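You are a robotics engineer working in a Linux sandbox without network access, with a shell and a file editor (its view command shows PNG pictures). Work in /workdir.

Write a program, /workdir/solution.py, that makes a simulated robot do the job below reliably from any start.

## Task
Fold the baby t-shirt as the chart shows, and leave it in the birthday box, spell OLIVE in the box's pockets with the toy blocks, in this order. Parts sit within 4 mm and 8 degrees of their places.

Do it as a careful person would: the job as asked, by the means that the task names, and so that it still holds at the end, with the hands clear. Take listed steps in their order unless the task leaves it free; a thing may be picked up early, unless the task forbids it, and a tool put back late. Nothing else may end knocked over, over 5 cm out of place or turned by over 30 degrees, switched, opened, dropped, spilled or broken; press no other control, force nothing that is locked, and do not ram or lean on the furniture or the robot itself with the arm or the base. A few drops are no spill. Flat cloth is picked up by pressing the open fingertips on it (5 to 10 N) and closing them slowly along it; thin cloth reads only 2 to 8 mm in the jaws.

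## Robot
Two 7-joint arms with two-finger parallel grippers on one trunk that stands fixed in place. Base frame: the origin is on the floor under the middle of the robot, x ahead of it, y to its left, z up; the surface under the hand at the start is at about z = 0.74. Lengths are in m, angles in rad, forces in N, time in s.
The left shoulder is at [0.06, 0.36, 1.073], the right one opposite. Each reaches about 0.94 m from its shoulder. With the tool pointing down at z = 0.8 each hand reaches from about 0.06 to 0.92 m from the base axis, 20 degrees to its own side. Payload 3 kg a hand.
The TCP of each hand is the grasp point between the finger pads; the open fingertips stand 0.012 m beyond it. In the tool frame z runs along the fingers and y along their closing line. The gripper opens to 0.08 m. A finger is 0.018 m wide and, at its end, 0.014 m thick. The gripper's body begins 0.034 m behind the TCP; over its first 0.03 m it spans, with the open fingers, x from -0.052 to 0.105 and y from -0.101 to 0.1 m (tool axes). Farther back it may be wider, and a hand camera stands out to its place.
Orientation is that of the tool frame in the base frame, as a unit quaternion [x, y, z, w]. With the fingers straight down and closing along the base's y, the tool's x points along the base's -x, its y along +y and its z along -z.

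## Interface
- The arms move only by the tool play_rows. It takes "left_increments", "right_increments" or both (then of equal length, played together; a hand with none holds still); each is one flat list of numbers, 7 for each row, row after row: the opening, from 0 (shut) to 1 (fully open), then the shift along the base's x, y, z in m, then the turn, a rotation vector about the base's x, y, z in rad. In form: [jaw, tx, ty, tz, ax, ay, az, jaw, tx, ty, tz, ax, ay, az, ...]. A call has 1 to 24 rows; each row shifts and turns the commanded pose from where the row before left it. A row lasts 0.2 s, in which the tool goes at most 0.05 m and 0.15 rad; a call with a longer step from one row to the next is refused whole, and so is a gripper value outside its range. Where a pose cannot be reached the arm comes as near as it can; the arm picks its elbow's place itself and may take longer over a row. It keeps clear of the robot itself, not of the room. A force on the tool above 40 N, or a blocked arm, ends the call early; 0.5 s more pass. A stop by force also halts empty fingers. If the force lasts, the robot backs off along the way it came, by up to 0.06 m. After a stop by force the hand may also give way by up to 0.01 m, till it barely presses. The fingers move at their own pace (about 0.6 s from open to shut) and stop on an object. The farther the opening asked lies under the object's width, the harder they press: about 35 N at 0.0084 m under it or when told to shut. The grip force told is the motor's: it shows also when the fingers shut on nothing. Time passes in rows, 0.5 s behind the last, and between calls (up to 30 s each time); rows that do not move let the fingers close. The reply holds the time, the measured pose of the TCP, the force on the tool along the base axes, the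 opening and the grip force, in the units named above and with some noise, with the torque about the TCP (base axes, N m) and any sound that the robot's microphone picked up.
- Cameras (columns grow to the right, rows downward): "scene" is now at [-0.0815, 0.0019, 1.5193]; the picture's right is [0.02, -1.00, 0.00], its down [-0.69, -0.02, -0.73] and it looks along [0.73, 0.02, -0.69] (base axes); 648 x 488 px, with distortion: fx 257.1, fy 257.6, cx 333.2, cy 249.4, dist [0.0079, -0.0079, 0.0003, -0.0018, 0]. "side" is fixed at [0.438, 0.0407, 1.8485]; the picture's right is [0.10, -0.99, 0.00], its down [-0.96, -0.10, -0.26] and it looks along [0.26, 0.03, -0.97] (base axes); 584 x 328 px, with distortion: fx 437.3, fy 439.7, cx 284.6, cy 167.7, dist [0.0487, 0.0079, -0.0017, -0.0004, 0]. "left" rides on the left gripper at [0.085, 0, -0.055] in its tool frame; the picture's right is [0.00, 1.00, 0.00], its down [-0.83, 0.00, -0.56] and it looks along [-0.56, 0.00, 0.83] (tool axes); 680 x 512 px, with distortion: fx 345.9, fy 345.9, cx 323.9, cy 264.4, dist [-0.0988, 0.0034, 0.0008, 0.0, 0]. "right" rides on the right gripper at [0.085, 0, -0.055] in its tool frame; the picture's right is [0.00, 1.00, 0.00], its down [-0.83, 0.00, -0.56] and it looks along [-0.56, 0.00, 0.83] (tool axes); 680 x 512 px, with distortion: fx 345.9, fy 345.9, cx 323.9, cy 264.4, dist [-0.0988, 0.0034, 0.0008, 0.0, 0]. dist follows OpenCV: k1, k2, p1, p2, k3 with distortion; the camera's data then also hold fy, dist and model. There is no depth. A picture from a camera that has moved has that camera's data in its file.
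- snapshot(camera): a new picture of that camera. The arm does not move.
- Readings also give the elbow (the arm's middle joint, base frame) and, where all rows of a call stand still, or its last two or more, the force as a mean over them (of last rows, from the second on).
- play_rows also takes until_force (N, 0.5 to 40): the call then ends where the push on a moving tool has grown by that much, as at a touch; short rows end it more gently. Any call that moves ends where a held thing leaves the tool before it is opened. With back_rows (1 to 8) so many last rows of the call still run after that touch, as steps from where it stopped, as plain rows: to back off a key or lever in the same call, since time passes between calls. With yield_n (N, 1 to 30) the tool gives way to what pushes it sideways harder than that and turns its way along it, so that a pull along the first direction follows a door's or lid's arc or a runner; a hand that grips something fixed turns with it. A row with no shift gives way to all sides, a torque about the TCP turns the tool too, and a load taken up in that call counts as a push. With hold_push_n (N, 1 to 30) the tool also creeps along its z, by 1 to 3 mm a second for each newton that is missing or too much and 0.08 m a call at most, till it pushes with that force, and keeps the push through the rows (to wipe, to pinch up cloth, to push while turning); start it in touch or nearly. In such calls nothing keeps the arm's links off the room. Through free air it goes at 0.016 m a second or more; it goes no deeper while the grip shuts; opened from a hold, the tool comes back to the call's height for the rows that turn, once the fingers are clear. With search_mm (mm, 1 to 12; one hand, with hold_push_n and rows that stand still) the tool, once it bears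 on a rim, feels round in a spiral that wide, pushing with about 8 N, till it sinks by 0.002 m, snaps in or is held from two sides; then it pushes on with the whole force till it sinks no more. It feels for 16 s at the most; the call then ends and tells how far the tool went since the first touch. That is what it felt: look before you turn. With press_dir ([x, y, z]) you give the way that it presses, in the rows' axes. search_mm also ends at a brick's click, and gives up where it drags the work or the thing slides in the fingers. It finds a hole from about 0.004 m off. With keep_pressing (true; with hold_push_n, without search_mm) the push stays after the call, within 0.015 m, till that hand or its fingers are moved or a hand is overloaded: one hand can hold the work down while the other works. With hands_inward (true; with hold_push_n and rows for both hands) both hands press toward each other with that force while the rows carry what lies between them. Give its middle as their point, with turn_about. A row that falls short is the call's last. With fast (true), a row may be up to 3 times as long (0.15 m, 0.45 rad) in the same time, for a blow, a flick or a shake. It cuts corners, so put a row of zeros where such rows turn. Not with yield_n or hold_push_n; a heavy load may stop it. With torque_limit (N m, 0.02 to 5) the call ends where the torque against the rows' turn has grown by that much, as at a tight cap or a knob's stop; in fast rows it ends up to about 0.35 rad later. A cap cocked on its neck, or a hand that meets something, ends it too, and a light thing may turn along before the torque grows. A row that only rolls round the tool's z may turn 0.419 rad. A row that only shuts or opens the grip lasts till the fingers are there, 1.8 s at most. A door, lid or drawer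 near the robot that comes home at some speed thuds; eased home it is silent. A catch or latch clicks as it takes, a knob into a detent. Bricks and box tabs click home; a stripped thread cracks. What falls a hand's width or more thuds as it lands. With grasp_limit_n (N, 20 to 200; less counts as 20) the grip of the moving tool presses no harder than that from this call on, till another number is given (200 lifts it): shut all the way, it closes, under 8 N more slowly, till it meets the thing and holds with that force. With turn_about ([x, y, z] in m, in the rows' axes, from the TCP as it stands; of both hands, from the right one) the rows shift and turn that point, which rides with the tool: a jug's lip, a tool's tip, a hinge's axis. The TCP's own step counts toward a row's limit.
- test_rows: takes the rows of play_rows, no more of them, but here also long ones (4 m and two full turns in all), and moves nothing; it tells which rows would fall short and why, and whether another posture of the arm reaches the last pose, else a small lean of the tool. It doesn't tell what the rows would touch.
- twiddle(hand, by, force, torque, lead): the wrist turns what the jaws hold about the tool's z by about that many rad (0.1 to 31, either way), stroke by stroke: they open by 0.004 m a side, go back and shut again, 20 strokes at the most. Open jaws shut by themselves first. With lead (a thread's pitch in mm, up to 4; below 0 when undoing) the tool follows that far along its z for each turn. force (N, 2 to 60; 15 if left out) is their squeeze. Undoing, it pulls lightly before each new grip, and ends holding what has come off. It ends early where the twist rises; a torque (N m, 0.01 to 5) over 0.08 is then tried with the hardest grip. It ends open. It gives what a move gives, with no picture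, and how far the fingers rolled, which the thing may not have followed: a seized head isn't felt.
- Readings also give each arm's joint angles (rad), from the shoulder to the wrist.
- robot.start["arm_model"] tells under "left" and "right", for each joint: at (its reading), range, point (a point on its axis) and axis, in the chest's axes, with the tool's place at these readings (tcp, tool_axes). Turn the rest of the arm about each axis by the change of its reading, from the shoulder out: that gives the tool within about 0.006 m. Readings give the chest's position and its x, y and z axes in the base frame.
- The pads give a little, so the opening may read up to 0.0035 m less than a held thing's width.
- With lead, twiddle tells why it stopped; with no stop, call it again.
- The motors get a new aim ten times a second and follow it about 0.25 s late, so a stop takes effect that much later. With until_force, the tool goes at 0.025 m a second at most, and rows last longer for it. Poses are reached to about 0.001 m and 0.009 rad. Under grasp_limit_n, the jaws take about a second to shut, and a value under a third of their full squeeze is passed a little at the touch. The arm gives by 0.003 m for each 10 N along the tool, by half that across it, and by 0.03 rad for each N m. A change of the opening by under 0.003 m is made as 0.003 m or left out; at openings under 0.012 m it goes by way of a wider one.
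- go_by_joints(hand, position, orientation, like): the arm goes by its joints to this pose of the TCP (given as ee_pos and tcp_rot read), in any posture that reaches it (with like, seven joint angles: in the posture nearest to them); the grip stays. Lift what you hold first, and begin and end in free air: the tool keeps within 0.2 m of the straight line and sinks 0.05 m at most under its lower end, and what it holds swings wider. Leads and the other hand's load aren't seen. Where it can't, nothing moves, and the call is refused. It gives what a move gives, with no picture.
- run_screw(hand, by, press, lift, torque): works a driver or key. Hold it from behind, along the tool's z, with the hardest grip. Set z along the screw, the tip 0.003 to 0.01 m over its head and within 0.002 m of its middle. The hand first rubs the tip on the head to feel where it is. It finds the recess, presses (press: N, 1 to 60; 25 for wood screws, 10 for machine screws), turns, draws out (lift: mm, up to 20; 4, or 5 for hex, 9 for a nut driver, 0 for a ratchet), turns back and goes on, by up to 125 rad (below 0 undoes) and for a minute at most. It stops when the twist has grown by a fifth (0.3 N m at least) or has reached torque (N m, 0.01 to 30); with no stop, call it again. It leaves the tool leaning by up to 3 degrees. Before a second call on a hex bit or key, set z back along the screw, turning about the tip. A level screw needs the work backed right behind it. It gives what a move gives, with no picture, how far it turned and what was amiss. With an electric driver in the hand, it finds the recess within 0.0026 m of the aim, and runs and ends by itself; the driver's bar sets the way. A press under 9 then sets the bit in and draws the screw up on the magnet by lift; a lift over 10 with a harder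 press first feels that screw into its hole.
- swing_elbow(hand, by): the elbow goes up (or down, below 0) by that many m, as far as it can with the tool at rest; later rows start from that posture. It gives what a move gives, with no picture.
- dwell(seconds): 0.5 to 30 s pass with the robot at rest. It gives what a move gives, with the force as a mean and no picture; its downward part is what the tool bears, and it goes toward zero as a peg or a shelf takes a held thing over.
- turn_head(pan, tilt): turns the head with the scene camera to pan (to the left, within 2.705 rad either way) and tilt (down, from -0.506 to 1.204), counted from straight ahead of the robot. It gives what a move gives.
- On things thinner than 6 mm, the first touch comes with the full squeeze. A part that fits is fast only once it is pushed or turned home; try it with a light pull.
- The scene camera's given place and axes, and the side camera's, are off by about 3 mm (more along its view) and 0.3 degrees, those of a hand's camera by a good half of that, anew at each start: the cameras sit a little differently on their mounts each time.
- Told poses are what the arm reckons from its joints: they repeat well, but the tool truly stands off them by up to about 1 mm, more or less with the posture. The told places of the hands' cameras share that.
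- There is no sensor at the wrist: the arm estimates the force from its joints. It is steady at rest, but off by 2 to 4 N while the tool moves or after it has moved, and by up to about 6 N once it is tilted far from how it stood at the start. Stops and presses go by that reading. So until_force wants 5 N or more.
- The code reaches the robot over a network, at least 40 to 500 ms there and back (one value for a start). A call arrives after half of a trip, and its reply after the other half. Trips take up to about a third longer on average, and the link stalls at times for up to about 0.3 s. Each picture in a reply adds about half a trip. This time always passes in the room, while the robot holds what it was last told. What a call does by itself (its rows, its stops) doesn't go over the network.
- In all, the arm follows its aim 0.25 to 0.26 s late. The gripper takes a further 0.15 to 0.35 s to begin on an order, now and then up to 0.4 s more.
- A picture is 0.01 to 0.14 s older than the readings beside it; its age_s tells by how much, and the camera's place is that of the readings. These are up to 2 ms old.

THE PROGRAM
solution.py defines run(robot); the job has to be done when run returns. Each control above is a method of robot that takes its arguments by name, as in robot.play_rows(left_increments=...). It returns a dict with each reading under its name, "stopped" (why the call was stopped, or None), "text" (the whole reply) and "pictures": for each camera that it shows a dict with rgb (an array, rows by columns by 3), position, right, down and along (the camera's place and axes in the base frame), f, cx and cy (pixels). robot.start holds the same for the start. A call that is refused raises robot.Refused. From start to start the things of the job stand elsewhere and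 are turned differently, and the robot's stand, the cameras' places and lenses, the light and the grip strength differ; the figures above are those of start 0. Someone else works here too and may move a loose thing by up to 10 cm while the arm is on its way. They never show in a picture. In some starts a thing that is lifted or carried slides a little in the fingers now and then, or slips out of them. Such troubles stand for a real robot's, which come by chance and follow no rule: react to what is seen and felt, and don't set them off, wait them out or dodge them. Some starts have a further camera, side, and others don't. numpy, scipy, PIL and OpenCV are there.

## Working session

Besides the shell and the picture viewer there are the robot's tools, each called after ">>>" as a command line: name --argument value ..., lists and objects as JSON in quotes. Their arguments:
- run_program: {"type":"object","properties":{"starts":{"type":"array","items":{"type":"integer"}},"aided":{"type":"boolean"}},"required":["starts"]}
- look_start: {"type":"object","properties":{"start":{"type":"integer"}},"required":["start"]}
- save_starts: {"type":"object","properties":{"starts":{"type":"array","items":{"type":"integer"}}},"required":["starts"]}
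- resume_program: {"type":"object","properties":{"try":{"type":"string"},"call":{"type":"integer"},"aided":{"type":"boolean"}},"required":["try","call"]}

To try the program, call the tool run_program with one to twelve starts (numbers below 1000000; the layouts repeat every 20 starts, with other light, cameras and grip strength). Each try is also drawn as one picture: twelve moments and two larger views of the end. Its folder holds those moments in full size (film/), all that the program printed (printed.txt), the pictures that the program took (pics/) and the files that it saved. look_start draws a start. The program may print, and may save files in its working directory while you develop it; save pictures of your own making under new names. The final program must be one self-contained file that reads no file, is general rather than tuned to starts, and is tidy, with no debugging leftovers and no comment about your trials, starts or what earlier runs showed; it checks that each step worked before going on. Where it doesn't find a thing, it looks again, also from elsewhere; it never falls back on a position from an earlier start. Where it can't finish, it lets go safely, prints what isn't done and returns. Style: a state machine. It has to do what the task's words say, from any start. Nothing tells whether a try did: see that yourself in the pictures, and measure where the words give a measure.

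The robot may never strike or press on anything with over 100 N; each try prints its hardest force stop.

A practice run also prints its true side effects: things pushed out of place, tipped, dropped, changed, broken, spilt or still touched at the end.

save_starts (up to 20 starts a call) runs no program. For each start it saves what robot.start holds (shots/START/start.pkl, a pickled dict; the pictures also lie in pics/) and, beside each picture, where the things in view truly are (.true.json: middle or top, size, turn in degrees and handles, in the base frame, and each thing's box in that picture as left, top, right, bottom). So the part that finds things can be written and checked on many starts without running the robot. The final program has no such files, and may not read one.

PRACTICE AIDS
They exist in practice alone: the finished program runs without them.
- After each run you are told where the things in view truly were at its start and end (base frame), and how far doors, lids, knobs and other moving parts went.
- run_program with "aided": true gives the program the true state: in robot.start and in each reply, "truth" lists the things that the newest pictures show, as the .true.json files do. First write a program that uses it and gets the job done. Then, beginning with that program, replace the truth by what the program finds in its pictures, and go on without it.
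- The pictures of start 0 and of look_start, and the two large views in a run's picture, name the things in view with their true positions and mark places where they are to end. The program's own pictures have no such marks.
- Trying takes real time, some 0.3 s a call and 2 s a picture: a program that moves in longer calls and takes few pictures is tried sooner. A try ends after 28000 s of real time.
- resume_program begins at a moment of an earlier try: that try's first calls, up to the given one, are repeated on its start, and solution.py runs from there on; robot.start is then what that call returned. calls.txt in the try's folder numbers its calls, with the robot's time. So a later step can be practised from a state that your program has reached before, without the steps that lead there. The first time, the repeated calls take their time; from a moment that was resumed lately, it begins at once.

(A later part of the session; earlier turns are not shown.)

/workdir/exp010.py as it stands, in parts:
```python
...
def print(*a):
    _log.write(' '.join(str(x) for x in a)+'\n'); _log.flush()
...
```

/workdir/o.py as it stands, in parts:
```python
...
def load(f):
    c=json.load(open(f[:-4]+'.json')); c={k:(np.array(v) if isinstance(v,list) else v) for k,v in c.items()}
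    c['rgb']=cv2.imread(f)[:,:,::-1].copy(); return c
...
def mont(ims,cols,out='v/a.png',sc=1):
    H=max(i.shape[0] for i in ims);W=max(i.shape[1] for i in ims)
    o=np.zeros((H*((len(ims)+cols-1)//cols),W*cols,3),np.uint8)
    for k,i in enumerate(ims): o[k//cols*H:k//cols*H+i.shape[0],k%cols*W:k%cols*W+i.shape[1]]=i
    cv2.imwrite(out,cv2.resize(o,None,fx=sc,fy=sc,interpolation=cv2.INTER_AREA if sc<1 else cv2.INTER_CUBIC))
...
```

```bash
cd /workdir && cat src/e_shirt.py wrap_shirt.py exp013.py
```

```text
# ---------------------------------------------------------------- the state machine

class Machine:
    """Runs states: each is a method that does one step and returns the next state, or None at the end."""

    MOST_VISITS = 4

    def __init__(self, arms):
        self.arms = arms
        self.visits = Counter()

    def run(self, state):
        while state:
            self.visits[state.__name__] += 1
            if self.visits[state.__name__] > self.MOST_VISITS:
                raise Trouble(f"the step {state.__name__} keeps failing")
            print(f"{self.arms.reading['time_s']:.0f} s: {state.__name__}")
            try:
                state = state()
            except Trouble as trouble:
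                print("   ", trouble)
                self.arms.let_go()


# ---------------------------------------------------------------- folding the shirt

WIDTH, LENGTH = 0.15, 0.18
ON_CLOTH = 0.7565
FAR, NEAR = -1, 1
HALF_GRIP = 0.052


def side_by_side(frame, points, z, splay=0.0):
    """Poses at two points of a frame, for the left and the right hand, with the cameras outward."""
    places = dict(zip(HANDS, frame.world(points)))
    along = angle_of(places["left"] - places["right"])
    axis = wrapped(frame.angle, along, 90)
    axis = wrapped(axis, 90)
    return {h: pose(places[h], z, axis - 90 - 90 * SIDE[h], SIDE[h] * splay * heading(axis)) for h in HANDS}


class FoldShirt(Machine):
    LAY_OUT, SLEEVE_LINE, HEM_LINE = 0.28, 0.076, 0.071
    TIDY = "pps"
    WAY = "N"

    def __init__(self, arms, room):
        super().__init__(arms)
        self.room = room
        self.middle = room.heap
        self.lane = room.heap[1] - 0.05
        self.axis = 100.0

    def rest(self, hand):
        return pose((0.53, self.lane + 0.34 * SIDE[hand]), 0.95, -90 * SIDE[hand])

    # -- looking

    def look(self, z, yaw=-90):
        """The shirt's outline, seen from above by the left hand's camera."""
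        self.arms.rise(HANDS, 0.82)
        self.arms.move({"left": [camera_pose(self.middle - 0.09 * heading(yaw), 1.18, yaw, 12)],
                        "right": [self.rest("right")]}, jaw={"left": 1.0})
        self.picture = self.arms.picture("left")
        outline = shirt_outline(self.picture, self.middle, z)
        if outline is None:
            raise Trouble("the shirt is not in view")
        return outline

    def look_flat(self, template=SHIRT_EDGE):
        outline = self.look(0.744)
        guesses = [Frame(middle_of(outline) + turned([0.17, v], angle), angle)
                   for angle in (self.axis - 6, self.axis + 6) for v in (-0.03, 0.0, 0.03)]
        frame, share = fit_shirt(outline, self.room.edge, template, guesses)
        self.axis = frame.angle
        print("    flat", frame.origin, frame.angle, share)
        return frame, frame.local(outline), share

    def look_band(self, z, trim=(0.02, 0.04)):
        outline = self.look(z, -90 if abs(self.axis - 90) < 45 else 0)
        frame = fit_band(outline, self.axis, trim)
        self.axis, self.middle = frame.angle, frame.origin
        points = frame.local(outline)
        print("    band", frame.origin, frame.angle, "length", np.ptp(points[:, 0]), "widths",
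              np.array([reach_at(points, u, 1) + reach_at(points, u, -1)
                        for u in np.linspace(points[:, 0].max() - 0.04, points[:, 0].min() + 0.015, 6)]))
        return frame, points

    # -- handling cloth

    def come_down(self, poses, opening):
        above = {h: at_height(p, 0.85) for h, p in poses.items()}
        if len(poses) == 2:
            apart = unit(poses["left"][:2] - poses["right"][:2])
            room = max(0.0, 0.2 - np.linalg.norm(poses["left"][:2] - poses["right"][:2])) / 2
            for h in HANDS:
                above[h][:2] += SIDE[h] * room * apart
        paths = {h: [above[h], raised(poses[h], 0.02), poses[h]] if h in poses else [self.rest(h)] * 3 for h in HANDS}
        self.arms.move(paths, jaw={h: opening for h in poses}, exact=False)

    def pinch(self, poses, opening=0.3):
        """Presses the open fingertips on the cloth, shuts them, and makes sure that they hold it."""
        self.come_down(poses, opening)
        self.arms.set_jaws(poses, opening, 0.0, hold_push_n=4)
        weak = [h for h in poses if self.arms.grip(h) < 12]
        if weak:
            self.arms.play({h: [[0, 0, 0, 0.003, 0, 0, 0], [self.arms.width(h) / FULL_OPENING + 0.08] + [0] * 6, [0] * 7]
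                            for h in weak})
        print("    pinch", {h: (self.arms.pose(h), self.arms.width(h), self.arms.grip(h)) for h in poses})
        if any(self.arms.width(h) < 0.0008 for h in poses):
            raise Trouble("a pinch missed the cloth")

    def release(self, hands, wipe=(0, 0), opening=0.25):
        """Opens, brushes the cloth flat in the way of wipe, and rises."""
        self.arms.play({h: [[opening] + [0] * 6] + [[opening, *np.divide(wipe, 2), 0.002, 0, 0, 0]] * 2
                        + [[opening, 0, 0, dz, 0, 0, 0] for dz in (0.01, 0.03, 0.04)] for h in hands})

    def turn_over(self, goals, steps=8):
        """Carries the pinched edge through an arc to its goals, as one turns a page."""
        paths = {h: [] for h in goals}
        for h, goal in goals.items():
            start = self.arms.pose(h)
            radius = np.linalg.norm(goal[:2] - start[:2]) / 2
            for part in np.arange(1, steps + 1) / steps:
                slack = 1 - 0.2 * np.sin(np.pi * part)
                p = start + part * (goal - start)
                p[:2] = (start[:2] + goal[:2] + (start[:2] - goal[:2]) * slack * np.cos(np.pi * part)) / 2
                paths[h].append(raised(p, radius * slack * np.sin(np.pi * part)))
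        self.arms.move(paths, step=0.035, exact=False)

    def slide(self, path, opening, force=6):
        """Presses on the cloth at the first poses of a path and slides it through the others."""
        self.come_down(path[0], opening)
        self.arms.set_jaws(path[0], opening, opening, hold_push_n=force)
        self.arms.move({h: [at_height(poses[h], self.arms.pose(h)[2]) for poses in path[1:]] for h in path[0]},
                       step=0.025, hold_push_n=force)
        print("    slid", {h: self.arms.pose(h) for h in path[0]})
        self.arms.rise(path[0], 0.83)

    def fold_side(self, frame, points, side, lines):
        stations = np.array([-0.1, -0.322])
        reaches = np.array([reach_at(points, u, side) for u in stations]) - 0.008
        while frame.world([stations[0], side * reaches[0]])[0] < self.room.edge + 0.008:
            reaches[0] -= 0.002
        print("    side", reaches, lines)
        self.pinch(side_by_side(frame, np.stack([stations, side * reaches], -1), ON_CLOTH))
        self.turn_over(side_by_side(frame, np.stack([stations, side * (2 * np.array(lines) - reaches)], -1), 0.766))
        self.release(HANDS, -side * 0.01 * frame.v)

    # -- states

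    def spread(self):
        """Takes the heap by two corners, lets it hang, and draws it over the table's edge."""
        outline = self.look(0.748)
        self.room.edge = edge = table_edge(self.picture, self.middle[1]) or self.room.edge
        sleeve, hem = extreme(outline, (-1, 1)) + (0.003, -0.011), extreme(outline, (0.3, -1)) + (0.005, 0.018)
        self.pinch({"left": pose(sleeve, ON_CLOTH, -90, (0, 10)), "right": pose(hem, ON_CLOTH, 90, (0, -10))})
        out = self.LAY_OUT
        ways = {"left": [(0.04, 1.13), (-0.07, 1.1), (-0.07, 0.87), (0.02, 0.785), (out - 0.025, 0.775), (out, 0.762)],
                "right": [(0.04, 1.06), (-0.07, 1.03), (-0.07, 0.8), (-0.05, 0.785), (out - 0.085, 0.775), (out - 0.06, 0.762)]}
        paths = {h: [pose((edge + x, self.lane + 0.14 * SIDE[h]), z, -90 * SIDE[h]) for x, z in ways[h]] for h in HANDS}
        lifted = {"left": pose(sleeve + (-0.03, 0.013), 0.9, -90), "right": pose(hem + (-0.08, -0.07), 0.9, 90)}
        self.arms.move({h: [lifted[h]] + paths[h][:2] for h in HANDS})
        self.arms.move({h: paths[h][2:] for h in HANDS})
        self.release(HANDS)
        self.middle = np.array([edge + 0.15, self.lane])
        return self.smooth

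    def smooth(self):
        """Draws out the far corner of the hem if it lies curled."""
        frame, points, share = self.look_flat()
        reach = reach_at(points, -0.322, FAR)
        print("    far corner", np.array([reach_at(points, u, FAR) for u in (-0.2, -0.25, -0.29, -0.322)]))
        tries = self.visits["smooth"] - 1
        if reach > HEM_HALF - 0.007 or tries >= len(self.TIDY):
            self.fold_side(frame, points, FAR, (self.SLEEVE_LINE, self.HEM_LINE))
            return self.draw_in
        at = lambda u, v, z: pose(frame.world([u, FAR * v]), z, frame.angle)
        if self.TIDY[tries] == "p":
            self.pinch({"right": at(-0.325, reach - 0.005, ON_CLOTH)})
            self.arms.go("right", at(-0.325, reach, 0.79), at(-0.328, HEM_HALF + 0.005, 0.78), at(-0.328, HEM_HALF + 0.01, 0.763))
            self.release(["right"], FAR * 0.015 * frame.v)
        elif self.TIDY[tries] == "d":
            self.slide([{"right": at(-0.322, v, 0.762)} for v in (reach - 0.002, HEM_HALF + 0.012)], 0.0, force=5)
        else:
            anchor = pose(frame.world([-0.2, 0.02]), 0.756, frame.angle - 180, 8 * frame.u)
            self.come_down({"left": anchor, "right": at(-0.322, 0.05, 0.7585)}, 0.1)
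            self.arms.set_jaws(["left"], 0.1, 0.1, hold_push_n=6, keep_pressing=True)
            self.arms.go("right", at(-0.322, 0.15, 0.7585), step=0.02, exact=False)
        return self.smooth

    def draw_in(self):
        """Slides the shirt onto the table until its near sleeve can be taken."""
        frame, points, share = self.look_flat(SHIRT_EDGE[SHIRT_EDGE[:, 1] > -0.055])
        folds = np.array([reach_at(points, u, FAR) for u in (-0.05, -0.1, -0.15, -0.2, -0.26, -0.32)])
        print("    far fold", folds)
        sleeve = frame.world([-0.1, NEAR * 0.195])
        if sleeve[0] > self.room.edge + 0.0:
            lines = np.clip(WIDTH + 0.003 - folds[[1, 5]], 0.066, 0.088) - (0, 0.004)
            self.fold_side(frame, points, NEAR, lines)
            self.middle, self.axis = frame.world([-0.17, 0]), frame.angle
            return self.turn_strip
        goal = Frame((self.room.edge + 0.208, frame.origin[1]), 92)
        spots = [[u, FAR * (reach_at(points, u, FAR) - 0.018)] for u in (-0.08, -0.27)]
        self.slide([side_by_side(frame.toward(goal, part), spots, 0.763) for part in (0, 0.5, 1)], 0.1)
        self.middle, self.axis = goal.world([-0.17, 0.04]), goal.angle
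        return self.draw_in

    def turn_strip(self):
        """Turns the folded strip so that the two hands can take its hem side by side."""
        frame, points = self.look_band(0.748)
        if self.WAY[0] == "N":
            goal = Frame((self.room.edge + 0.125, self.lane + 0.01), 165)
        else:
            goal = Frame((self.room.edge + 0.18, self.lane), 22)
        if abs(frame.angle - goal.angle) < 15:
            return self.fold_hem(frame, points)
        spots = [[0.095, 0], [-0.125, 0]]
        self.slide([side_by_side(frame.toward(goal, part), spots, 0.764) for part in np.linspace(0, 1, 7)], 0.9, force=5)
        self.middle, self.axis = goal.origin, goal.angle
        return self.turn_strip

    def fold_hem(self, frame, points):
        across = HALF_GRIP * np.sign(frame.v[1]) * np.array([1, -1])
        hems = np.array([end_at(points, v, -1) for v in across]) + 0.009
        collar = points[:, 0].max()
        self.pinch(side_by_side(frame, np.stack([hems, across], -1), 0.758, 8))
        draw = 0.045 if self.WAY[0] == "N" else 0.07
        frame = Frame(frame.world([-draw, 0]), frame.angle)
        self.arms.move({h: [p] for h, p in side_by_side(frame, np.stack([hems, across], -1), 0.768, 8).items()}, step=0.025)
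        self.turn_over(side_by_side(frame, [[collar - self.HEM_GAP, v] for v in across], 0.772, 8), steps=10)
        self.release(HANDS, 0.012 * frame.u)
        self.middle = frame.world([collar - LENGTH / 2, 0])
        return self.turn_into_box

    HEM_GAP = 0.045
    FOLD_INSET, FOLD_OPENING, END_LEAN = 0.012, 0.45, 15

    def turn_into_box(self):
        """Lifts the packet by its fold and lays it, face up, into the box."""
        frame, points = self.look_band(0.755, (0.02, 0.05))
        if self.WAY == "R" and abs(frame.angle - 180) > 35:
            goal = Frame((self.room.edge + 0.12, self.lane - 0.04), 175)
            self.slide([{"right": pose(frame.toward(goal, part).origin, 0.772, frame.toward(goal, part).angle)}
                        for part in np.linspace(0, 1, 9)], 0.95, force=6)
            self.middle, self.axis = goal.origin, goal.angle
            return self.turn_into_box
        box = self.room.look_at_box()
        one = self.WAY[-1] == "1"
        across = HALF_GRIP * np.sign(frame.v[1]) * np.array([1, -1]) * (not one)
        fold = np.mean([end_at(points, v, -1) for v in across]) + self.FOLD_INSET
        hang = points[:, 0].max() - fold

        def at(place, u, z, lean=0.0):
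            if one:
                yaw = wrapped(place.angle, 90) - 90
                return {"right": pose(place.world([u, 0]), z, yaw, lean * place.u)}
            poses = side_by_side(place, [[u, v] for v in across], z, 10)
            return {h: p + [0, 0, 0, 0, *(lean * place.u)] for h, p in poses.items()}

        self.pinch(at(frame, fold, 0.76), self.FOLD_OPENING)
        bed = Frame(box.world([BOX_FRONT + 0.034 + 0.02 * one, (BOX_SIDE - 0.084) * (not one)]), box.angle + 180)
        path = [at(frame, fold + hang * 0.8 * (1 - np.cos(t)), 0.76 + 0.85 * hang * np.sin(t)) for t in (0.4, 0.8, 1.2)]
        path.append(at(frame, fold + hang * 0.7, 0.975))
        hands = list(path[0])
        self.arms.move({h: [poses[h] for poses in path] for h in hands}, step=0.035)
        print("    up", {h: (self.arms.width(h), self.arms.grip(h)) for h in hands})
        self.arms.picture("scene")
        over = Frame(frame.world([fold + hang * 0.7, 0]), frame.angle)
        touch = Frame(bed.world([-0.15, 0]), bed.angle)
        path = [at(over.toward(touch, part), 0, 0.975, 25 * part) for part in (0.25, 0.5, 0.75)] + [at(touch, 0, 0.96, 25)]
        self.arms.move({h: [poses[h] for poses in path] for h in hands}, step=0.03)
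        self.arms.picture("scene")
        path = [at(touch, u, z, 25 + (self.END_LEAN - 25) * u / 0.15)
                for u, z in ((0, 0.925), (0.02, 0.89), (0.06, 0.845), (0.105, 0.8), (0.14, 0.775), (0.15, 0.768))]
        self.arms.move({h: [poses[h] for poses in path] for h in hands}, step=0.025, exact=False)
        print("    laid", {h: (self.arms.pose(h), self.arms.width(h), self.arms.grip(h)) for h in hands})
        self.release(hands, opening=0.28)
        self.middle = bed.world([-0.08, 0])
        return self.check

    def check(self):
        self.arms.move({"left": [self.rest("left")],
                        "right": [camera_pose(self.middle, 1.1, 90, 20)]}, jaw=1.0)
        outline = shirt_outline(self.arms.picture("right"), self.middle, 0.758)
        print("    final", cv2.minAreaRect(outline.astype(np.float32)), area_of(outline))
        return None


# ---- experiment wrapper
import time, traceback, builtins
_log=open('log.txt','w')
np.set_printoptions(precision=4,suppress=True,linewidth=200)
def print(*a):
    _log.write(' '.join(f'{x:.4f}' if isinstance(x,float) else str(x) for x in a)+'\n'); _log.flush()
IDS= {0: [0.6577, -0.0452, 1.0077], 1: [0.6605, -0.153, 1.0781], 2: [0.5659, -0.1448, 1.0394], 3: [0.5265, -0.13, 1.0866], 4: [0.5378, -0.1067, 1.015], 5: [0.6299, -0.1142, 1.0629], 6: [0.6469, -0.1997, 1.0478], 7: [0.5886, -0.1674, 1.0523], 8: [0.6442, -0.1307, 1.0904], 9: [0.5019, -0.229, 1.0721], 10: [0.4821, -0.0498, 1.0445], 11: [0.6222, -0.1398, 1.0833], 12: [0.6463, -0.1083, 1.0255], 13: [0.5315, -0.1118, 1.0808], 14: [0.6714, -0.1139, 1.0905], 15: [0.48, -0.0727, 1.0371], 16: [0.6711, -0.1308, 1.0329], 17: [0.4089, -0.039, 1.0803], 18: [0.5803, -0.1012, 1.0886], 19: [0.5134, -0.0854, 0.9853]}
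def sid(robot):
    p=np.array(robot.start['right_ee_pos'])
    return min(IDS,key=lambda k:np.linalg.norm(p-IDS[k]))
class Spy:
    def __init__(s,robot): s.r=robot; s.start=robot.start; s.Refused=robot.Refused; s.truth=None
    def __getattr__(s,n):
        def f(**k):
            r=getattr(s.r,n)(**k)
            if r.get('stopped'): print('    STOP',r['stopped'][:150])
            if r.get('truth'):
                s.truth=r['truth']
                if n=='snapshot':
                    for t in r['truth']:
                        if 'shirt' in t['name']: print('      truth',{k:t[k] for k in ('top_z','own_corners','lies_open','neck') if k in t})
            return r
        return f
V={0:dict(WAY='N',TIDY='pps'),1:dict(WAY='N',TIDY='spp'),2:dict(WAY='N',TIDY='ddp'),3:dict(WAY='N',TIDY='pds',FOLD_INSET=0.006,FOLD_OPENING=0.35),
   4:dict(WAY='N',TIDY='sdp',FOLD_INSET=0.018,FOLD_OPENING=0.6),5:dict(WAY='R',TIDY='pps'),6:dict(WAY='R',TIDY='ssp'),8:dict(WAY='R',TIDY='dps'),
   10:dict(WAY='R',TIDY='psd',FOLD_INSET=0.018,FOLD_OPENING=0.6),11:dict(WAY='R1',TIDY='spd'),12:dict(WAY='R1',TIDY='dsp',FOLD_INSET=0.02,FOLD_OPENING=0.7),13:dict(WAY='N',TIDY='ppp')}
def run(robot):
    k=sid(robot); t0=time.time(); print('exp',k,V[k])
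    try:
        arms=Arms(Spy(robot)); room=Room(arms); print(room.heap,room.edge)
        job=FoldShirt(arms,room); job.__dict__.update(V[k]); job.run(job.spread)
    except Exception: print(traceback.format_exc())
    print('real',time.time()-t0)
```

```bash
cd /workdir && cat o.py seq.py lg.py fin.py | head -120; python3 - <<'P'
import pickle
for s in (0,6,9):
    d=pickle.load(open(f'runs/010_start{s}/shots.pkl','rb'))
    print(s,[(e['tag'],e['cam']) for e in d])
e=d[0]
for t in e['truth']: print({k:v for k,v in t.items() if k not in('box',)} if 'block' in t['name'] else t['name'])
P
ls runs | head -80; cat exp010.py
```

```text
import cv2,numpy as np,sys,glob,os,json
def load(f):
    c=json.load(open(f[:-4]+'.json')); c={k:(np.array(v) if isinstance(v,list) else v) for k,v in c.items()}
    c['rgb']=cv2.imread(f)[:,:,::-1].copy(); return c
def project(c,P):
    d=P-c['position']; z=d@c['along']; z=np.maximum(z,1e-3); x=d@c['right']/z; y=d@c['down']/z
    k1,k2,p1,p2,k3=c['dist']; r2=np.minimum(x*x+y*y,2.5); g=1+k1*r2+k2*r2*r2
    return np.stack([c['cx']+c['f']*(x*g+2*p1*x*y+p2*(r2+2*x*x)),c['cy']+c['fy']*(y*g+p1*(r2+2*y*y)+2*p2*x*y)],-1)
def ortho(c,x0=0.48,x1=0.98,y0=-0.22,y1=0.3,res=0.001,z=0.744,grid=True):
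    X,Y=np.meshgrid(np.arange(x1,x0,-res),np.arange(y1,y0,-res),indexing='ij')
    uv=project(c,np.stack([X,Y,np.full_like(X,z)],-1)).astype(np.float32)
    im=cv2.remap(c['rgb'][:,:,::-1],uv[...,0],uv[...,1],cv2.INTER_CUBIC)
    if grid:
        for x in np.arange(np.ceil(x0*20)/20,x1,0.05):
            for y in np.arange(np.ceil(y0*20)/20,y1,0.05):
                cv2.circle(im,(int(round((y1-y)/res)),int(round((x1-x)/res))),1,(0,0,255),-1)
        for x in np.arange(np.ceil(x0*10)/10,x1,0.1): cv2.putText(im,f'{x:.1f}',(0,int((x1-x)/res)+4),0,0.4,(0,0,255),1)
        for y in np.arange(np.ceil(y0*10)/10,y1,0.1): cv2.putText(im,f'{y:.1f}',(int((y1-y)/res)-10,im.shape[0]-4),0,0.4,(0,0,255),1)
    return im
def mont(ims,cols,out='v/a.png',sc=1):
    H=max(i.shape[0] for i in ims);W=max(i.shape[1] for i in ims)
    o=np.zeros((H*((len(ims)+cols-1)//cols),W*cols,3),np.uint8)
    for k,i in enumerate(ims): o[k//cols*H:k//cols*H+i.shape[0],k%cols*W:k%cols*W+i.shape[1]]=i
    cv2.imwrite(out,cv2.resize(o,None,fx=sc,fy=sc,interpolation=cv2.INTER_AREA if sc<1 else cv2.INTER_CUBIC))
def lab(im,t):
    cv2.putText(im,t,(30,16),0,0.55,(0,0,0),3);cv2.putText(im,t,(30,16),0,0.55,(0,255,255),1);return im
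def runs(n): return sorted(glob.glob(f'runs/{n}_*'),key=lambda d:int(''.join(ch for ch in d.split('start')[-1] if ch.isdigit()) or 0))
def pics(d,pat='*'): return [f for f in sorted(glob.glob(f'{d}/pics/{pat}.png')) if '/000_' not in f]
def view(f,mode):
    c=load(f)
    if mode=='o': im=ortho(c,**({'y0':-0.42,'y1':0.1} if f.split('/')[1].endswith('start9') else {}))
    else:
        im=c['rgb'][:,:,::-1].copy()
        if 'left' in f or 'right' in f: im=cv2.resize(cv2.rotate(im,cv2.ROTATE_180),(520,392),interpolation=cv2.INTER_AREA)
        elif 'scene' in f:
            u,v=project(c,np.array([0.68,0.04,0.92])).astype(int); w=int(c['f']*0.4)
            im=cv2.resize(im[max(v-w,0):v+w,max(u-w,0):u+w],(500,500),interpolation=cv2.INTER_CUBIC)
    return lab(im,f.split('/')[1].split('_')[-1]+' '+os.path.basename(f)[:-4])
if __name__=='__main__':
    # o.py run cols scale spec...   spec = pattern:index:mode
    ims=[]
    for d in runs(sys.argv[1]) if not os.path.isdir(sys.argv[1]) else [sys.argv[1]]:
        for sp in sys.argv[4:]:
            pat,idx,mode=sp.split(':'); fs=pics(d,'*'+pat)
            if idx!='a':
                try: fs=[fs[int(idx)]]
                except IndexError: ims.append(np.zeros((10,10,3),np.uint8)); continue
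            ims+=[view(f,mode) for f in fs]
    mont(ims,int(sys.argv[2]),sc=float(sys.argv[3]))
import o,sys,cv2,numpy as np
# seq.py run scale starts maxcols [first]
run,sc=sys.argv[1],float(sys.argv[2]); S=sys.argv[3]; n=int(sys.argv[4]); a=int(sys.argv[5]) if len(sys.argv)>5 else 0
ims=[]
for d in o.runs(run):
    k=d.split('start')[-1]
    if S!='all' and k not in S.split(','): continue
    fs=[f for f in o.pics(d) if 'scene' not in f][a:a+n]; row=[]
    for f in fs:
        c=o.load(f); y=-0.33 if c['position'][1]<-0.2 else 0.0
        row.append(o.lab(o.ortho(c,x0=0.47,x1=0.92,y0=-0.2+y,y1=0.27+y,res=0.001/sc,z=0.748,grid=sc>0.7),k+' '+f.split('/')[-1][:3]))
    ims+=row+[np.zeros((5,5,3),np.uint8)]*(n-len(row))
o.mont(ims,n if n>1 else 4)
import sys,re,o
# lg.py run starts regex
run,S,pat=sys.argv[1:4]
for d in o.runs(run):
    k=d.split('start')[-1]
    if S!='all' and k not in S.split(','): continue
    print('==',k)
    for l in open(d+'/log.txt'):
        if re.search(pat,l):
            l=l.replace('array','').replace('np.float64',''); l=re.sub(r'(\d\.\d{3})\d+',r'\1',l); l=re.sub(r'\s+',' ',l); print(' ',l[:230])
import o,sys,cv2,numpy as np
# fin.py run pattern index [res] : one ortho picture per start around the box
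run,pat,idx=sys.argv[1],sys.argv[2],int(sys.argv[3]); res=float(sys.argv[4]) if len(sys.argv)>4 else 0.0007
ims=[]
for d in o.runs(run):
    k=d.split('start')[-1]; fs=o.pics(d,'*'+pat)
    if not fs: continue
    c=o.load(fs[idx]); y=-0.2 if int(k)%20==9 else 0
    ims.append(o.lab(o.ortho(c,x0=0.55,x1=0.89,y0=-0.45+y,y1=-0.15+y,res=res,z=0.758),k))
o.mont(ims,4)
0 [('blocks', 'left'), ('box', 'right'), ('blocks2', 'left'), ('box2', 'right'), ('blocks3', 'left'), ('box3', 'right'), ('hover', 'left'), ('held', 'left'), ('hover', 'right'), ('held', 'right'), ('down', 'right'), ('after', 'right')]
6 [('blocks', 'left'), ('box', 'right'), ('blocks2', 'left'), ('box2', 'right'), ('blocks3', 'left'), ('box3', 'right'), ('hover', 'left'), ('held', 'left'), ('hover', 'right'), ('held', 'right'), ('down', 'right'), ('after', 'right')]
9 [('blocks', 'left'), ('box', 'right'), ('blocks2', 'left'), ('box2', 'right'), ('blocks3', 'left'), ('box3', 'right'), ('hover', 'left'), ('held', 'left'), ('hover', 'right'), ('held', 'right'), ('down', 'right'), ('after', 'right')]
birthday box
baby t-shirt
{'name': 'red toy block', 'centre': [0.75, 0.15, 0.756], 'size': [0.032, 0.032, 0.032], 'yaw': -89.0, 'tilt': 0, 'foot_top_z': [0.74, 0.772]}
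{'name': 'orange toy block', 'centre': [0.593, 0.129, 0.756], 'size': [0.032, 0.032, 0.032], 'yaw': -155.0, 'tilt': 0, 'foot_top_z': [0.74, 0.772]}
{'name': 'green toy block', 'centre': [0.827, 0.268, 0.756], 'size': [0.032, 0.032, 0.032], 'yaw': -83.0, 'tilt': 0, 'foot_top_z': [0.74, 0.772]}
{'name': 'blue toy block', 'centre': [0.693, 0.092, 0.756], 'size': [0.032, 0.032, 0.032], 'yaw': -37.0, 'tilt': 0, 'foot_top_z': [0.74, 0.772]}
{'name': 'purple toy block', 'centre': [0.675, 0.244, 0.756], 'size': [0.032, 0.032, 0.032], 'yaw': -118.0, 'tilt': 0, 'foot_top_z': [0.74, 0.772]}
birthday box
002_start0
003_start0
004_start0
004_start1
004_start2
004_start3
004_start4
004_start5
005_start0
005_start1
005_start10
005_start2
005_start3
005_start4
005_start5
005_start6
005_start8
006_start0
006_start1
006_start10
006_start11
006_start12
006_start2
006_start3
006_start4
006_start5
006_start6
006_start7
006_start8
007_start0
007_start1
007_start3
008_start0
008_start1
008_start10
008_start11
008_start12
008_start13
008_start2
008_start3
008_start4
008_start5
008_start6
008_start8
009_start0
009_start1
009_start10
009_start11
009_start12
009_start13
009_start2
009_start3
009_start4
009_start5
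009_start6
009_start8
010_start0
010_start1
010_start10
010_start12
010_start13
010_start5
010_start6
010_start9
011_start0
012_start1
013_start0
013_start1
013_start10
013_start11
013_start12
013_start13
013_start2
013_start3
013_start4
013_start5
013_start6
013_start8
import time, pickle
import numpy as np, cv2
from scipy.spatial.transform import Rotation as Rot
DOWN = Rot.from_quat([0, 1, 0, 0])
def tool(yaw=0.0, pitch=0.0, roll=0.0):
    return Rot.from_euler('ZYX', [yaw, pitch, roll], degrees=True) * DOWN
_log=open('log.txt','w')
np.set_printoptions(precision=4,suppress=True)
def print(*a):
    _log.write(' '.join(str(x) for x in a)+'\n'); _log.flush()
SH={'left':np.array([0.06,0.36,1.073]),'right':np.array([0.06,-0.36,1.073])}
LIM=0.708
def stretch(h,p,z):
    v=SH[h]-(np.array(p)-0.207*z); a=v@z
    return np.hypot(a,np.linalg.norm(v-a*z)-0.088)
def unit(v): return np.array(v)/np.linalg.norm(v)
def rot2(v,deg):
    c,s=np.cos(np.radians(deg)),np.sin(np.radians(deg)); return np.array([c*v[0]-s*v[1],s*v[0]+c*v[1]])
def az(v): return np.degrees(np.arctan2(v[1],v[0]))
def ext(P,d): return P[np.argmax(P@np.array(d))]
def leaned(q,n,deg):
    """wrist moves toward n"""
    return Rot.from_rotvec(np.radians(deg)*np.array([-n[1],n[0],0]))*q
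def reach(h,p,q):
    z=q.apply([0,0,1])
    if stretch(h,p,z)<=LIM: return q
    n=unit(SH[h][:2]-np.array(p[:2])); T=Rot.from_rotvec(np.radians(np.arange(0,70,0.5))[:,None]*np.array([-n[1],n[0],0]))
    s=np.array([stretch(h,p,w) for w in T.apply(z)])
    return T[int(np.argmax(s<=LIM) if s.min()<=LIM else s.argmin())]*q
class R:
    def __init__(s, robot):
        s.r = robot; s.last = robot.start
        if 'left_ee_pos' not in s.last: s.last=robot.dwell(seconds=0.5)
        s.jaw = {h: min(1.0, s.last[h+'_width']/0.08) if s.last[h+'_grip_force']<3 else 0.0 for h in SH}
        s.truth=s.last.get('truth')
    def pos(s,h): return np.array(s.last[h+'_ee_pos'])
    def rot(s,h): return Rot.from_quat(s.last[h+'_tcp_rot'])
    def info(s,tag='',hs=SH):
        l=s.last
        print(f"[{tag}] t={l['time_s']:.1f}",' | '.join(f"{h[0]} {l[h+'_ee_pos']} w {l[h+'_width']} Fz {l[h+'_force'][2]} g {l[h+'_grip_force']} tilt {np.degrees(np.arccos(min(1,-s.rot(h).apply([0,0,1])[2]))):.0f}" for h in hs))
    def shirt(s):
        for t in s.truth or []:
            if 'shirt' in t.get('name',''): return t
    def ps(s,tag=''):
        t=s.shirt()
        if t: print('   shirt',tag,{k:t[k] for k in t if k not in('name','corners')})
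    def move(s,W,step=0.05,astep=0.145,**kw):
        cur={h:(s.pos(h),s.rot(h)) for h in W}; rows={h:[] for h in W}
        for i in range(len(next(iter(W.values())))):
            goal={}
            for h in W:
                p,q,j=(list(W[h][i])+[None,None])[:3]
                p=cur[h][0] if p is None else np.array(p,float); q=cur[h][1] if q is None else q
                if j is not None: s.jaw[h]=j
                goal[h]=(p,reach(h,p,q))
            n=max(1,max(int(np.ceil(max(np.linalg.norm(goal[h][0]-cur[h][0])/step*1.001,(goal[h][1]*cur[h][1].inv()).magnitude()/astep))) for h in W))
            while True:
                new={}
                for h in W:
                    d=(goal[h][0]-cur[h][0])/n; w=(goal[h][1]*cur[h][1].inv()).as_rotvec()/n
                    Q=[cur[h][1]]+[reach(h,cur[h][0]+d*k,Rot.from_rotvec(w*k)*cur[h][1]) for k in range(1,n)]+[goal[h][1]]
                    new[h]=[[s.jaw[h],*d,*(b*a.inv()).as_rotvec()] for a,b in zip(Q,Q[1:])]
                if max(np.linalg.norm(x[4:]) for h in W for x in new[h])<0.149 or n>60: break
                n+=1
            for h in W: rows[h]+=new[h]
            cur=goal
        s.play(rows,**kw)
        e=max(np.linalg.norm(s.pos(h)-cur[h][0]) for h in W)
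        if e>0.008 and not kw: print('SHORT',{h:(cur[h][0],s.pos(h)) for h in W},[x for x in s.last['text'].split('\n') if 'row' in x])
        return e<0.008
    def play(s,rows,**kw):
        N=len(next(iter(rows.values())))
        for i in range(0,N,24):
            a={h+'_increments':[float(x) for r in rows[h][i:i+24] for x in r] for h in rows}
            s.last=s.r.play_rows(**a,**kw)
            for h in rows: s.jaw[h]=rows[h][min(N,i+24)-1][0]
            if s.last['stopped']:
                print('STOP',s.last['stopped'][:110]); break
        return s.last
    def go(s,h,*w,**kw): return s.move({h:list(w)},**kw)
    def snap(s,c):
        r=s.r.snapshot(camera=c)
        s.truth=r.get('truth') or s.truth
        return r['pictures'][c]
IDS= {0: [0.6577, -0.0452, 1.0077], 1: [0.6605, -0.153, 1.0781], 2: [0.5659, -0.1448, 1.0394], 3: [0.5265, -0.13, 1.0866], 4: [0.5378, -0.1067, 1.015], 5: [0.6299, -0.1142, 1.0629], 6: [0.6469, -0.1997, 1.0478], 7: [0.5886, -0.1674, 1.0523], 8: [0.6442, -0.1307, 1.0904], 9: [0.5019, -0.229, 1.0721], 10: [0.4821, -0.0498, 1.0445], 11: [0.6222, -0.1398, 1.0833], 12: [0.6463, -0.1083, 1.0255], 13: [0.5315, -0.1118, 1.0808], 14: [0.6714, -0.1139, 1.0905], 15: [0.48, -0.0727, 1.0371], 16: [0.6711, -0.1308, 1.0329], 17: [0.4089, -0.039, 1.0803], 18: [0.5803, -0.1012, 1.0886], 19: [0.5134, -0.0854, 0.9853]}
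def sid(robot):
    p=np.array(robot.start['right_ee_pos'])
    return min(IDS,key=lambda k:np.linalg.norm(p-IDS[k]))
def project(c,P):
    d=P-np.array(c['position']); z=np.maximum(d@np.array(c['along']),1e-3); x=d@np.array(c['right'])/z; y=d@np.array(c['down'])/z
    k1,k2,p1,p2,k3=c.get('dist',[0]*5); r2=np.minimum(x*x+y*y,2.5); g=1+k1*r2+k2*r2*r2
    return np.stack([c['cx']+c['f']*(x*g+2*p1*x*y+p2*(r2+2*x*x)),c['cy']+c.get('fy',c['f'])*(y*g+p1*(r2+2*y*y)+2*p2*x*y)],-1)
def outline(c,z=0.746,x0=0.44,x1=0.93,y0=-0.5,y1=0.4,res=0.001):
    X,Y=np.meshgrid(np.arange(x1,x0,-res),np.arange(y1,y0,-res),indexing='ij')
    uv=project(c,np.stack([X,Y,np.full_like(X,z)],-1)).astype(np.float32)
    im=cv2.GaussianBlur(cv2.remap(c['rgb'],uv[...,0],uv[...,1],cv2.INTER_LINEAR).astype(np.float32),(0,0),1)
    r,g,b=im[...,0],im[...,1],im[...,2]; s=r+g+b+20
    m=(((g-r)/s>0.07)&(np.abs(b-g)/s<0.065)).astype(np.uint8)
    m=cv2.morphologyEx(m,cv2.MORPH_OPEN,np.ones((3,3)))
    cs,_=cv2.findContours(m,cv2.RETR_EXTERNAL,cv2.CHAIN_APPROX_NONE)
    k=max(cs,key=cv2.contourArea)[:,0,:]
    return np.stack([x1-k[:,1]*res,y1-k[:,0]*res],-1)
def edge_line(P,n,lo=0.1,hi=0.9):
    """line through the outline's side that faces n; returns point, outward normal"""
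    for it in range(2):
        t=np.array([-n[1],n[0]]); s=P@t; a,b=s.min(),s.max(); pts=[]
        for x in np.linspace(a+lo*(b-a),a+hi*(b-a),25):
            Q=P[np.abs(s-x)<0.002]; pts.append(ext(Q,n))
        pts=np.array(pts); k=np.polyfit(pts@t,pts@n,1); n=unit(n-k[0]*t)
    return pts.mean(0),n
import json
def campose(c,yaw,pitch):
    q=tool(yaw,pitch); return (np.array(c)-q.apply([0.085,0,-0.055]),q)
def run(robot):
    r=R(robot); k=sid(robot); t0=time.time(); n=[0]; T=[]
    def snap(c,tag):
        p=r.snap(c); T.append(dict(tag=tag,cam=c,truth=r.truth,pic=p,pos={h:r.pos(h) for h in SH},rot={h:r.rot(h).as_quat() for h in SH})); pickle.dump(T,open('shots.pkl','wb'))
    def block(name): return [t for t in r.truth if name in t['name']][0]
    dy=-0.2 if k==9 else 0
    if k in (0,1):
        Y={'left':-0.205,'right':-0.309}; Q={'left':tool(-90,-8),'right':tool(90,-8)}; x0=0.755 if k==0 else 0.77; L=0.165
        r.move({'left':[([0.65,0.1,1.0],Q['left'],0)],'right':[([0.65,-0.15,1.0],Q['right'],0)]}); r.info('a')
        r.move({'left':[([0.65,0.02,0.98],Q['left'])],'right':[([0.65,-0.084,0.98],Q['right'])]}); r.info('b')
        for w in [(0.66,-0.1,0.98),(0.70,0,0.97),(x0,0,0.94),(x0-0.04,0,0.89),(x0-0.1,0,0.83),(x0-0.16,0,0.775)]:
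            r.move({h:[([w[0],Y[h]-w[1],w[2]],Q[h])] for h in SH}); r.info('c'); print(r.last['left_force'],r.last['right_force'],r.last['left_joint angles'])
            r.snap('scene')
        r.move({h:[([0.62,Y[h],0.9],Q[h])] for h in SH})
        r.move({'left':[([0.6,0.1,1.0],Q['left'],1)],'right':[([0.6,-0.3,1.0],Q['right'],1)]})
    r.move({'left':[(*campose([0.64,0.37+dy,1.10],0,12),1)],'right':[(*campose([0.66,-0.3+dy,1.08],0,16),1)]}); r.info('look')
    snap('left','blocks'); B={c:block(c) for c in ('red','orange','green','blue','purple') if any(c in t['name'] for t in r.truth)}; snap('right','box')
    r.move({'left':[(*campose([0.78,0.37+dy,1.02],-180,-24),1)],'right':[(*campose([0.82,-0.3+dy,0.94],180,-24),1)]}); r.info('look')
    snap('left','blocks2'); snap('right','box2')
    r.move({'left':[(*campose([0.72,0.45+dy,0.98],-90,0),1)],'right':[([0.81,-0.3+dy,0.85],tool(90),1)]}); r.info('look')
    snap('left','blocks3'); snap('right','box3')
    r.go('right',([0.55,-0.3,0.95],tool(90)))
    c=min(B,key=lambda c:B[c]['centre'][0]); b=B[c]; p=np.array(b['centre']); yaw=b['yaw']+90; yaw=(yaw+45)%90-45-90*(k%2); q=tool(yaw); print(c,b)
    r.go('left',([*p[:2],0.85],q,0.65)); snap('left','hover')
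    r.go('left',([*p[:2],0.78],q),([*p[:2],0.764],q)); r.play({'left':[[0]*7]}); r.info('grasp',['left'])
    r.go('left',([*p[:2],0.85],q)); snap('left','held'); r.info('held',['left'])
    g=np.array([0.60,-0.06 if k!=9 else 0.03]); q=tool(yaw-(b['yaw']+90))
    r.go('left',([*g,0.85],q),([*g,0.78],q),([*g,0.7645],q)); r.info('put',['left']); r.play({'left':[[0.6]+[0]*6]}); r.go('left',([*g,0.85],q),([0.6,0.3,0.95],q))
    q=tool(90); r.go('right',([*g,0.85],q,0.65)); snap('right','hover'); b=block(c); print(b); p=np.array(b['centre']); q=tool(b['yaw']+180)
    r.go('right',([*p[:2],0.78],q),([*p[:2],0.770],q)); r.play({'right':[[0]*7]}); r.info('grasp',['right'])
    q=tool(90); g=np.array([0.845,-0.3+dy])
    r.go('right',([*p[:2],0.85],q),([0.8,g[1],0.85],q),([*g,0.82],q)); snap('right','held'); r.info('over',['right']); print(block(c))
    r.go('right',([*g,0.80],q)); r.go('right',([*g,0.76],q),until_force=6); r.info('down',['right']); snap('right','down'); print(block(c))
    r.play({'right':[[0.48]+[0]*6]}); r.info('open',['right']); r.go('right',([0.84,g[1],0.82],q),([0.81,g[1],0.85],q,1)); snap('right','after'); print(block(c))
    print('real',time.time()-t0,r.last['time_s'])
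```

```bash
cd /workdir && python3 - <<'P'
import pickle,o,cv2,numpy as np
ims=[]
for s in (0,1,5,6,9,10,12,13):
    d=pickle.load(open(f'runs/010_start{s}/shots.pkl','rb'))
    e=d[0]; ims.append(o.lab(cv2.rotate(e['pic']['rgb'][:,:,::-1].copy(),cv2.ROTATE_180) if False else e['pic']['rgb'][:,:,::-1].copy(),str(s)))
o.mont(ims,3,sc=0.8)
P
python3 - <<'P'
import json,glob
for s in range(20):
    f=glob.glob(f'/workdir/shots/{s}/pics/*scene*.true.json') or glob.glob(f'/workdir/shots/{s}/*scene*.true.json')
    t=json.load(open(f[0]))
    t=t if isinstance(t,list) else t.get('things',t)
    print(s,[(x['name'][0],x['centre'][0],x['centre'][1],int(x['yaw'])) for x in t if 'block' in x['name']])
P
```

```text
0 [('r', 0.803, 0.412, -82), ('o', 0.664, 0.36, -122), ('g', 0.767, 0.355, -94), ('b', 0.732, 0.478, -71), ('p', 0.638, 0.447, -115)]
1 [('r', 0.809, 0.44, -116), ('o', 0.739, 0.314, -159), ('g', 0.874, 0.474, -92), ('b', 0.812, 0.368, -36), ('p', 0.615, 0.444, -104)]
2 [('r', 0.852, 0.311, -55), ('o', 0.735, 0.345, -96), ('g', 0.903, 0.421, -66), ('b', 0.823, 0.408, -44), ('p', 0.628, 0.421, -77)]
3 [('r', 0.702, 0.294, -90), ('o', 0.568, 0.457, -143), ('g', 0.865, 0.318, -85), ('b', 0.753, 0.294, -72), ('p', 0.754, 0.365, -99)]
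4 [('r', 0.719, 0.331, -79), ('o', 0.581, 0.294, -93), ('g', 0.908, 0.329, -85), ('b', 0.604, 0.453, -32), ('p', 0.747, 0.459, -68)]
5 [('r', 0.926, 0.3, -120), ('o', 0.6, 0.441, -102), ('g', 0.824, 0.295, -95), ('b', 0.643, 0.323, -51), ('p', 0.757, 0.379, -141)]
6 [('r', 0.762, 0.28, -82), ('o', 0.587, 0.352, -96), ('g', 0.85, 0.3, -49), ('b', 0.7, 0.328, -46), ('p', 0.751, 0.391, -112)]
7 [('r', 0.783, 0.332, -98), ('o', 0.676, 0.31, -118), ('g', 0.886, 0.319, -59), ('b', 0.848, 0.444, -60), ('p', 0.59, 0.318, -73)]
8 [('r', 0.715, 0.296, -51), ('o', 0.708, 0.357, -93), ('g', 0.867, 0.342, -102), ('b', 0.857, 0.442, -43), ('p', 0.79, 0.461, -96)]
9 [('r', 0.75, 0.15, -89), ('o', 0.593, 0.129, -155), ('g', 0.827, 0.268, -83), ('b', 0.693, 0.092, -37), ('p', 0.675, 0.244, -118)]
10 [('r', 0.785, 0.329, -59), ('o', 0.661, 0.353, -101), ('g', 0.944, 0.369, -50), ('b', 0.599, 0.433, -4), ('p', 0.725, 0.413, -114)]
11 [('r', 0.737, 0.351, -97), ('o', 0.587, 0.418, -150), ('g', 0.819, 0.34, -93), ('b', 0.851, 0.45, -69), ('p', 0.686, 0.291, -140)]
12 [('r', 0.807, 0.37, -69), ('o', 0.592, 0.398, -114), ('g', 0.919, 0.441, -86), ('b', 0.714, 0.345, -47), ('p', 0.803, 0.288, -76)]
13 [('r', 0.89, 0.35, -94), ('o', 0.586, 0.448, -112), ('g', 0.813, 0.473, -34), ('b', 0.794, 0.352, -23), ('p', 0.638, 0.319, -67)]
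14 [('r', 0.847, 0.317, -80), ('o', 0.6, 0.423, -100), ('g', 0.943, 0.39, -99), ('b', 0.792, 0.352, -72), ('p', 0.713, 0.449, -136)]
15 [('r', 0.84, 0.305, -45), ('o', 0.59, 0.45, -92), ('g', 0.906, 0.368, -52), ('b', 0.686, 0.297, -66), ('p', 0.738, 0.444, -100)]
16 [('r', 0.746, 0.296, -58), ('o', 0.57, 0.31, -121), ('g', 0.828, 0.392, -59), ('b', 0.761, 0.48, -51), ('p', 0.672, 0.362, -140)]
17 [('r', 0.736, 0.36, -87), ('o', 0.591, 0.4, -131), ('g', 0.861, 0.382, -83), ('b', 0.765, 0.474, -43), ('p', 0.673, 0.341, -102)]
18 [('r', 0.805, 0.309, -81), ('o', 0.735, 0.358, -121), ('g', 0.866, 0.415, -95), ('b', 0.637, 0.357, -6), ('p', 0.776, 0.416, -77)]
19 [('r', 0.704, 0.292, -53), ('o', 0.563, 0.425, -131), ('g', 0.84, 0.346, -81), ('b', 0.866, 0.417, -20), ('p', 0.77, 0.412, -68)]
```

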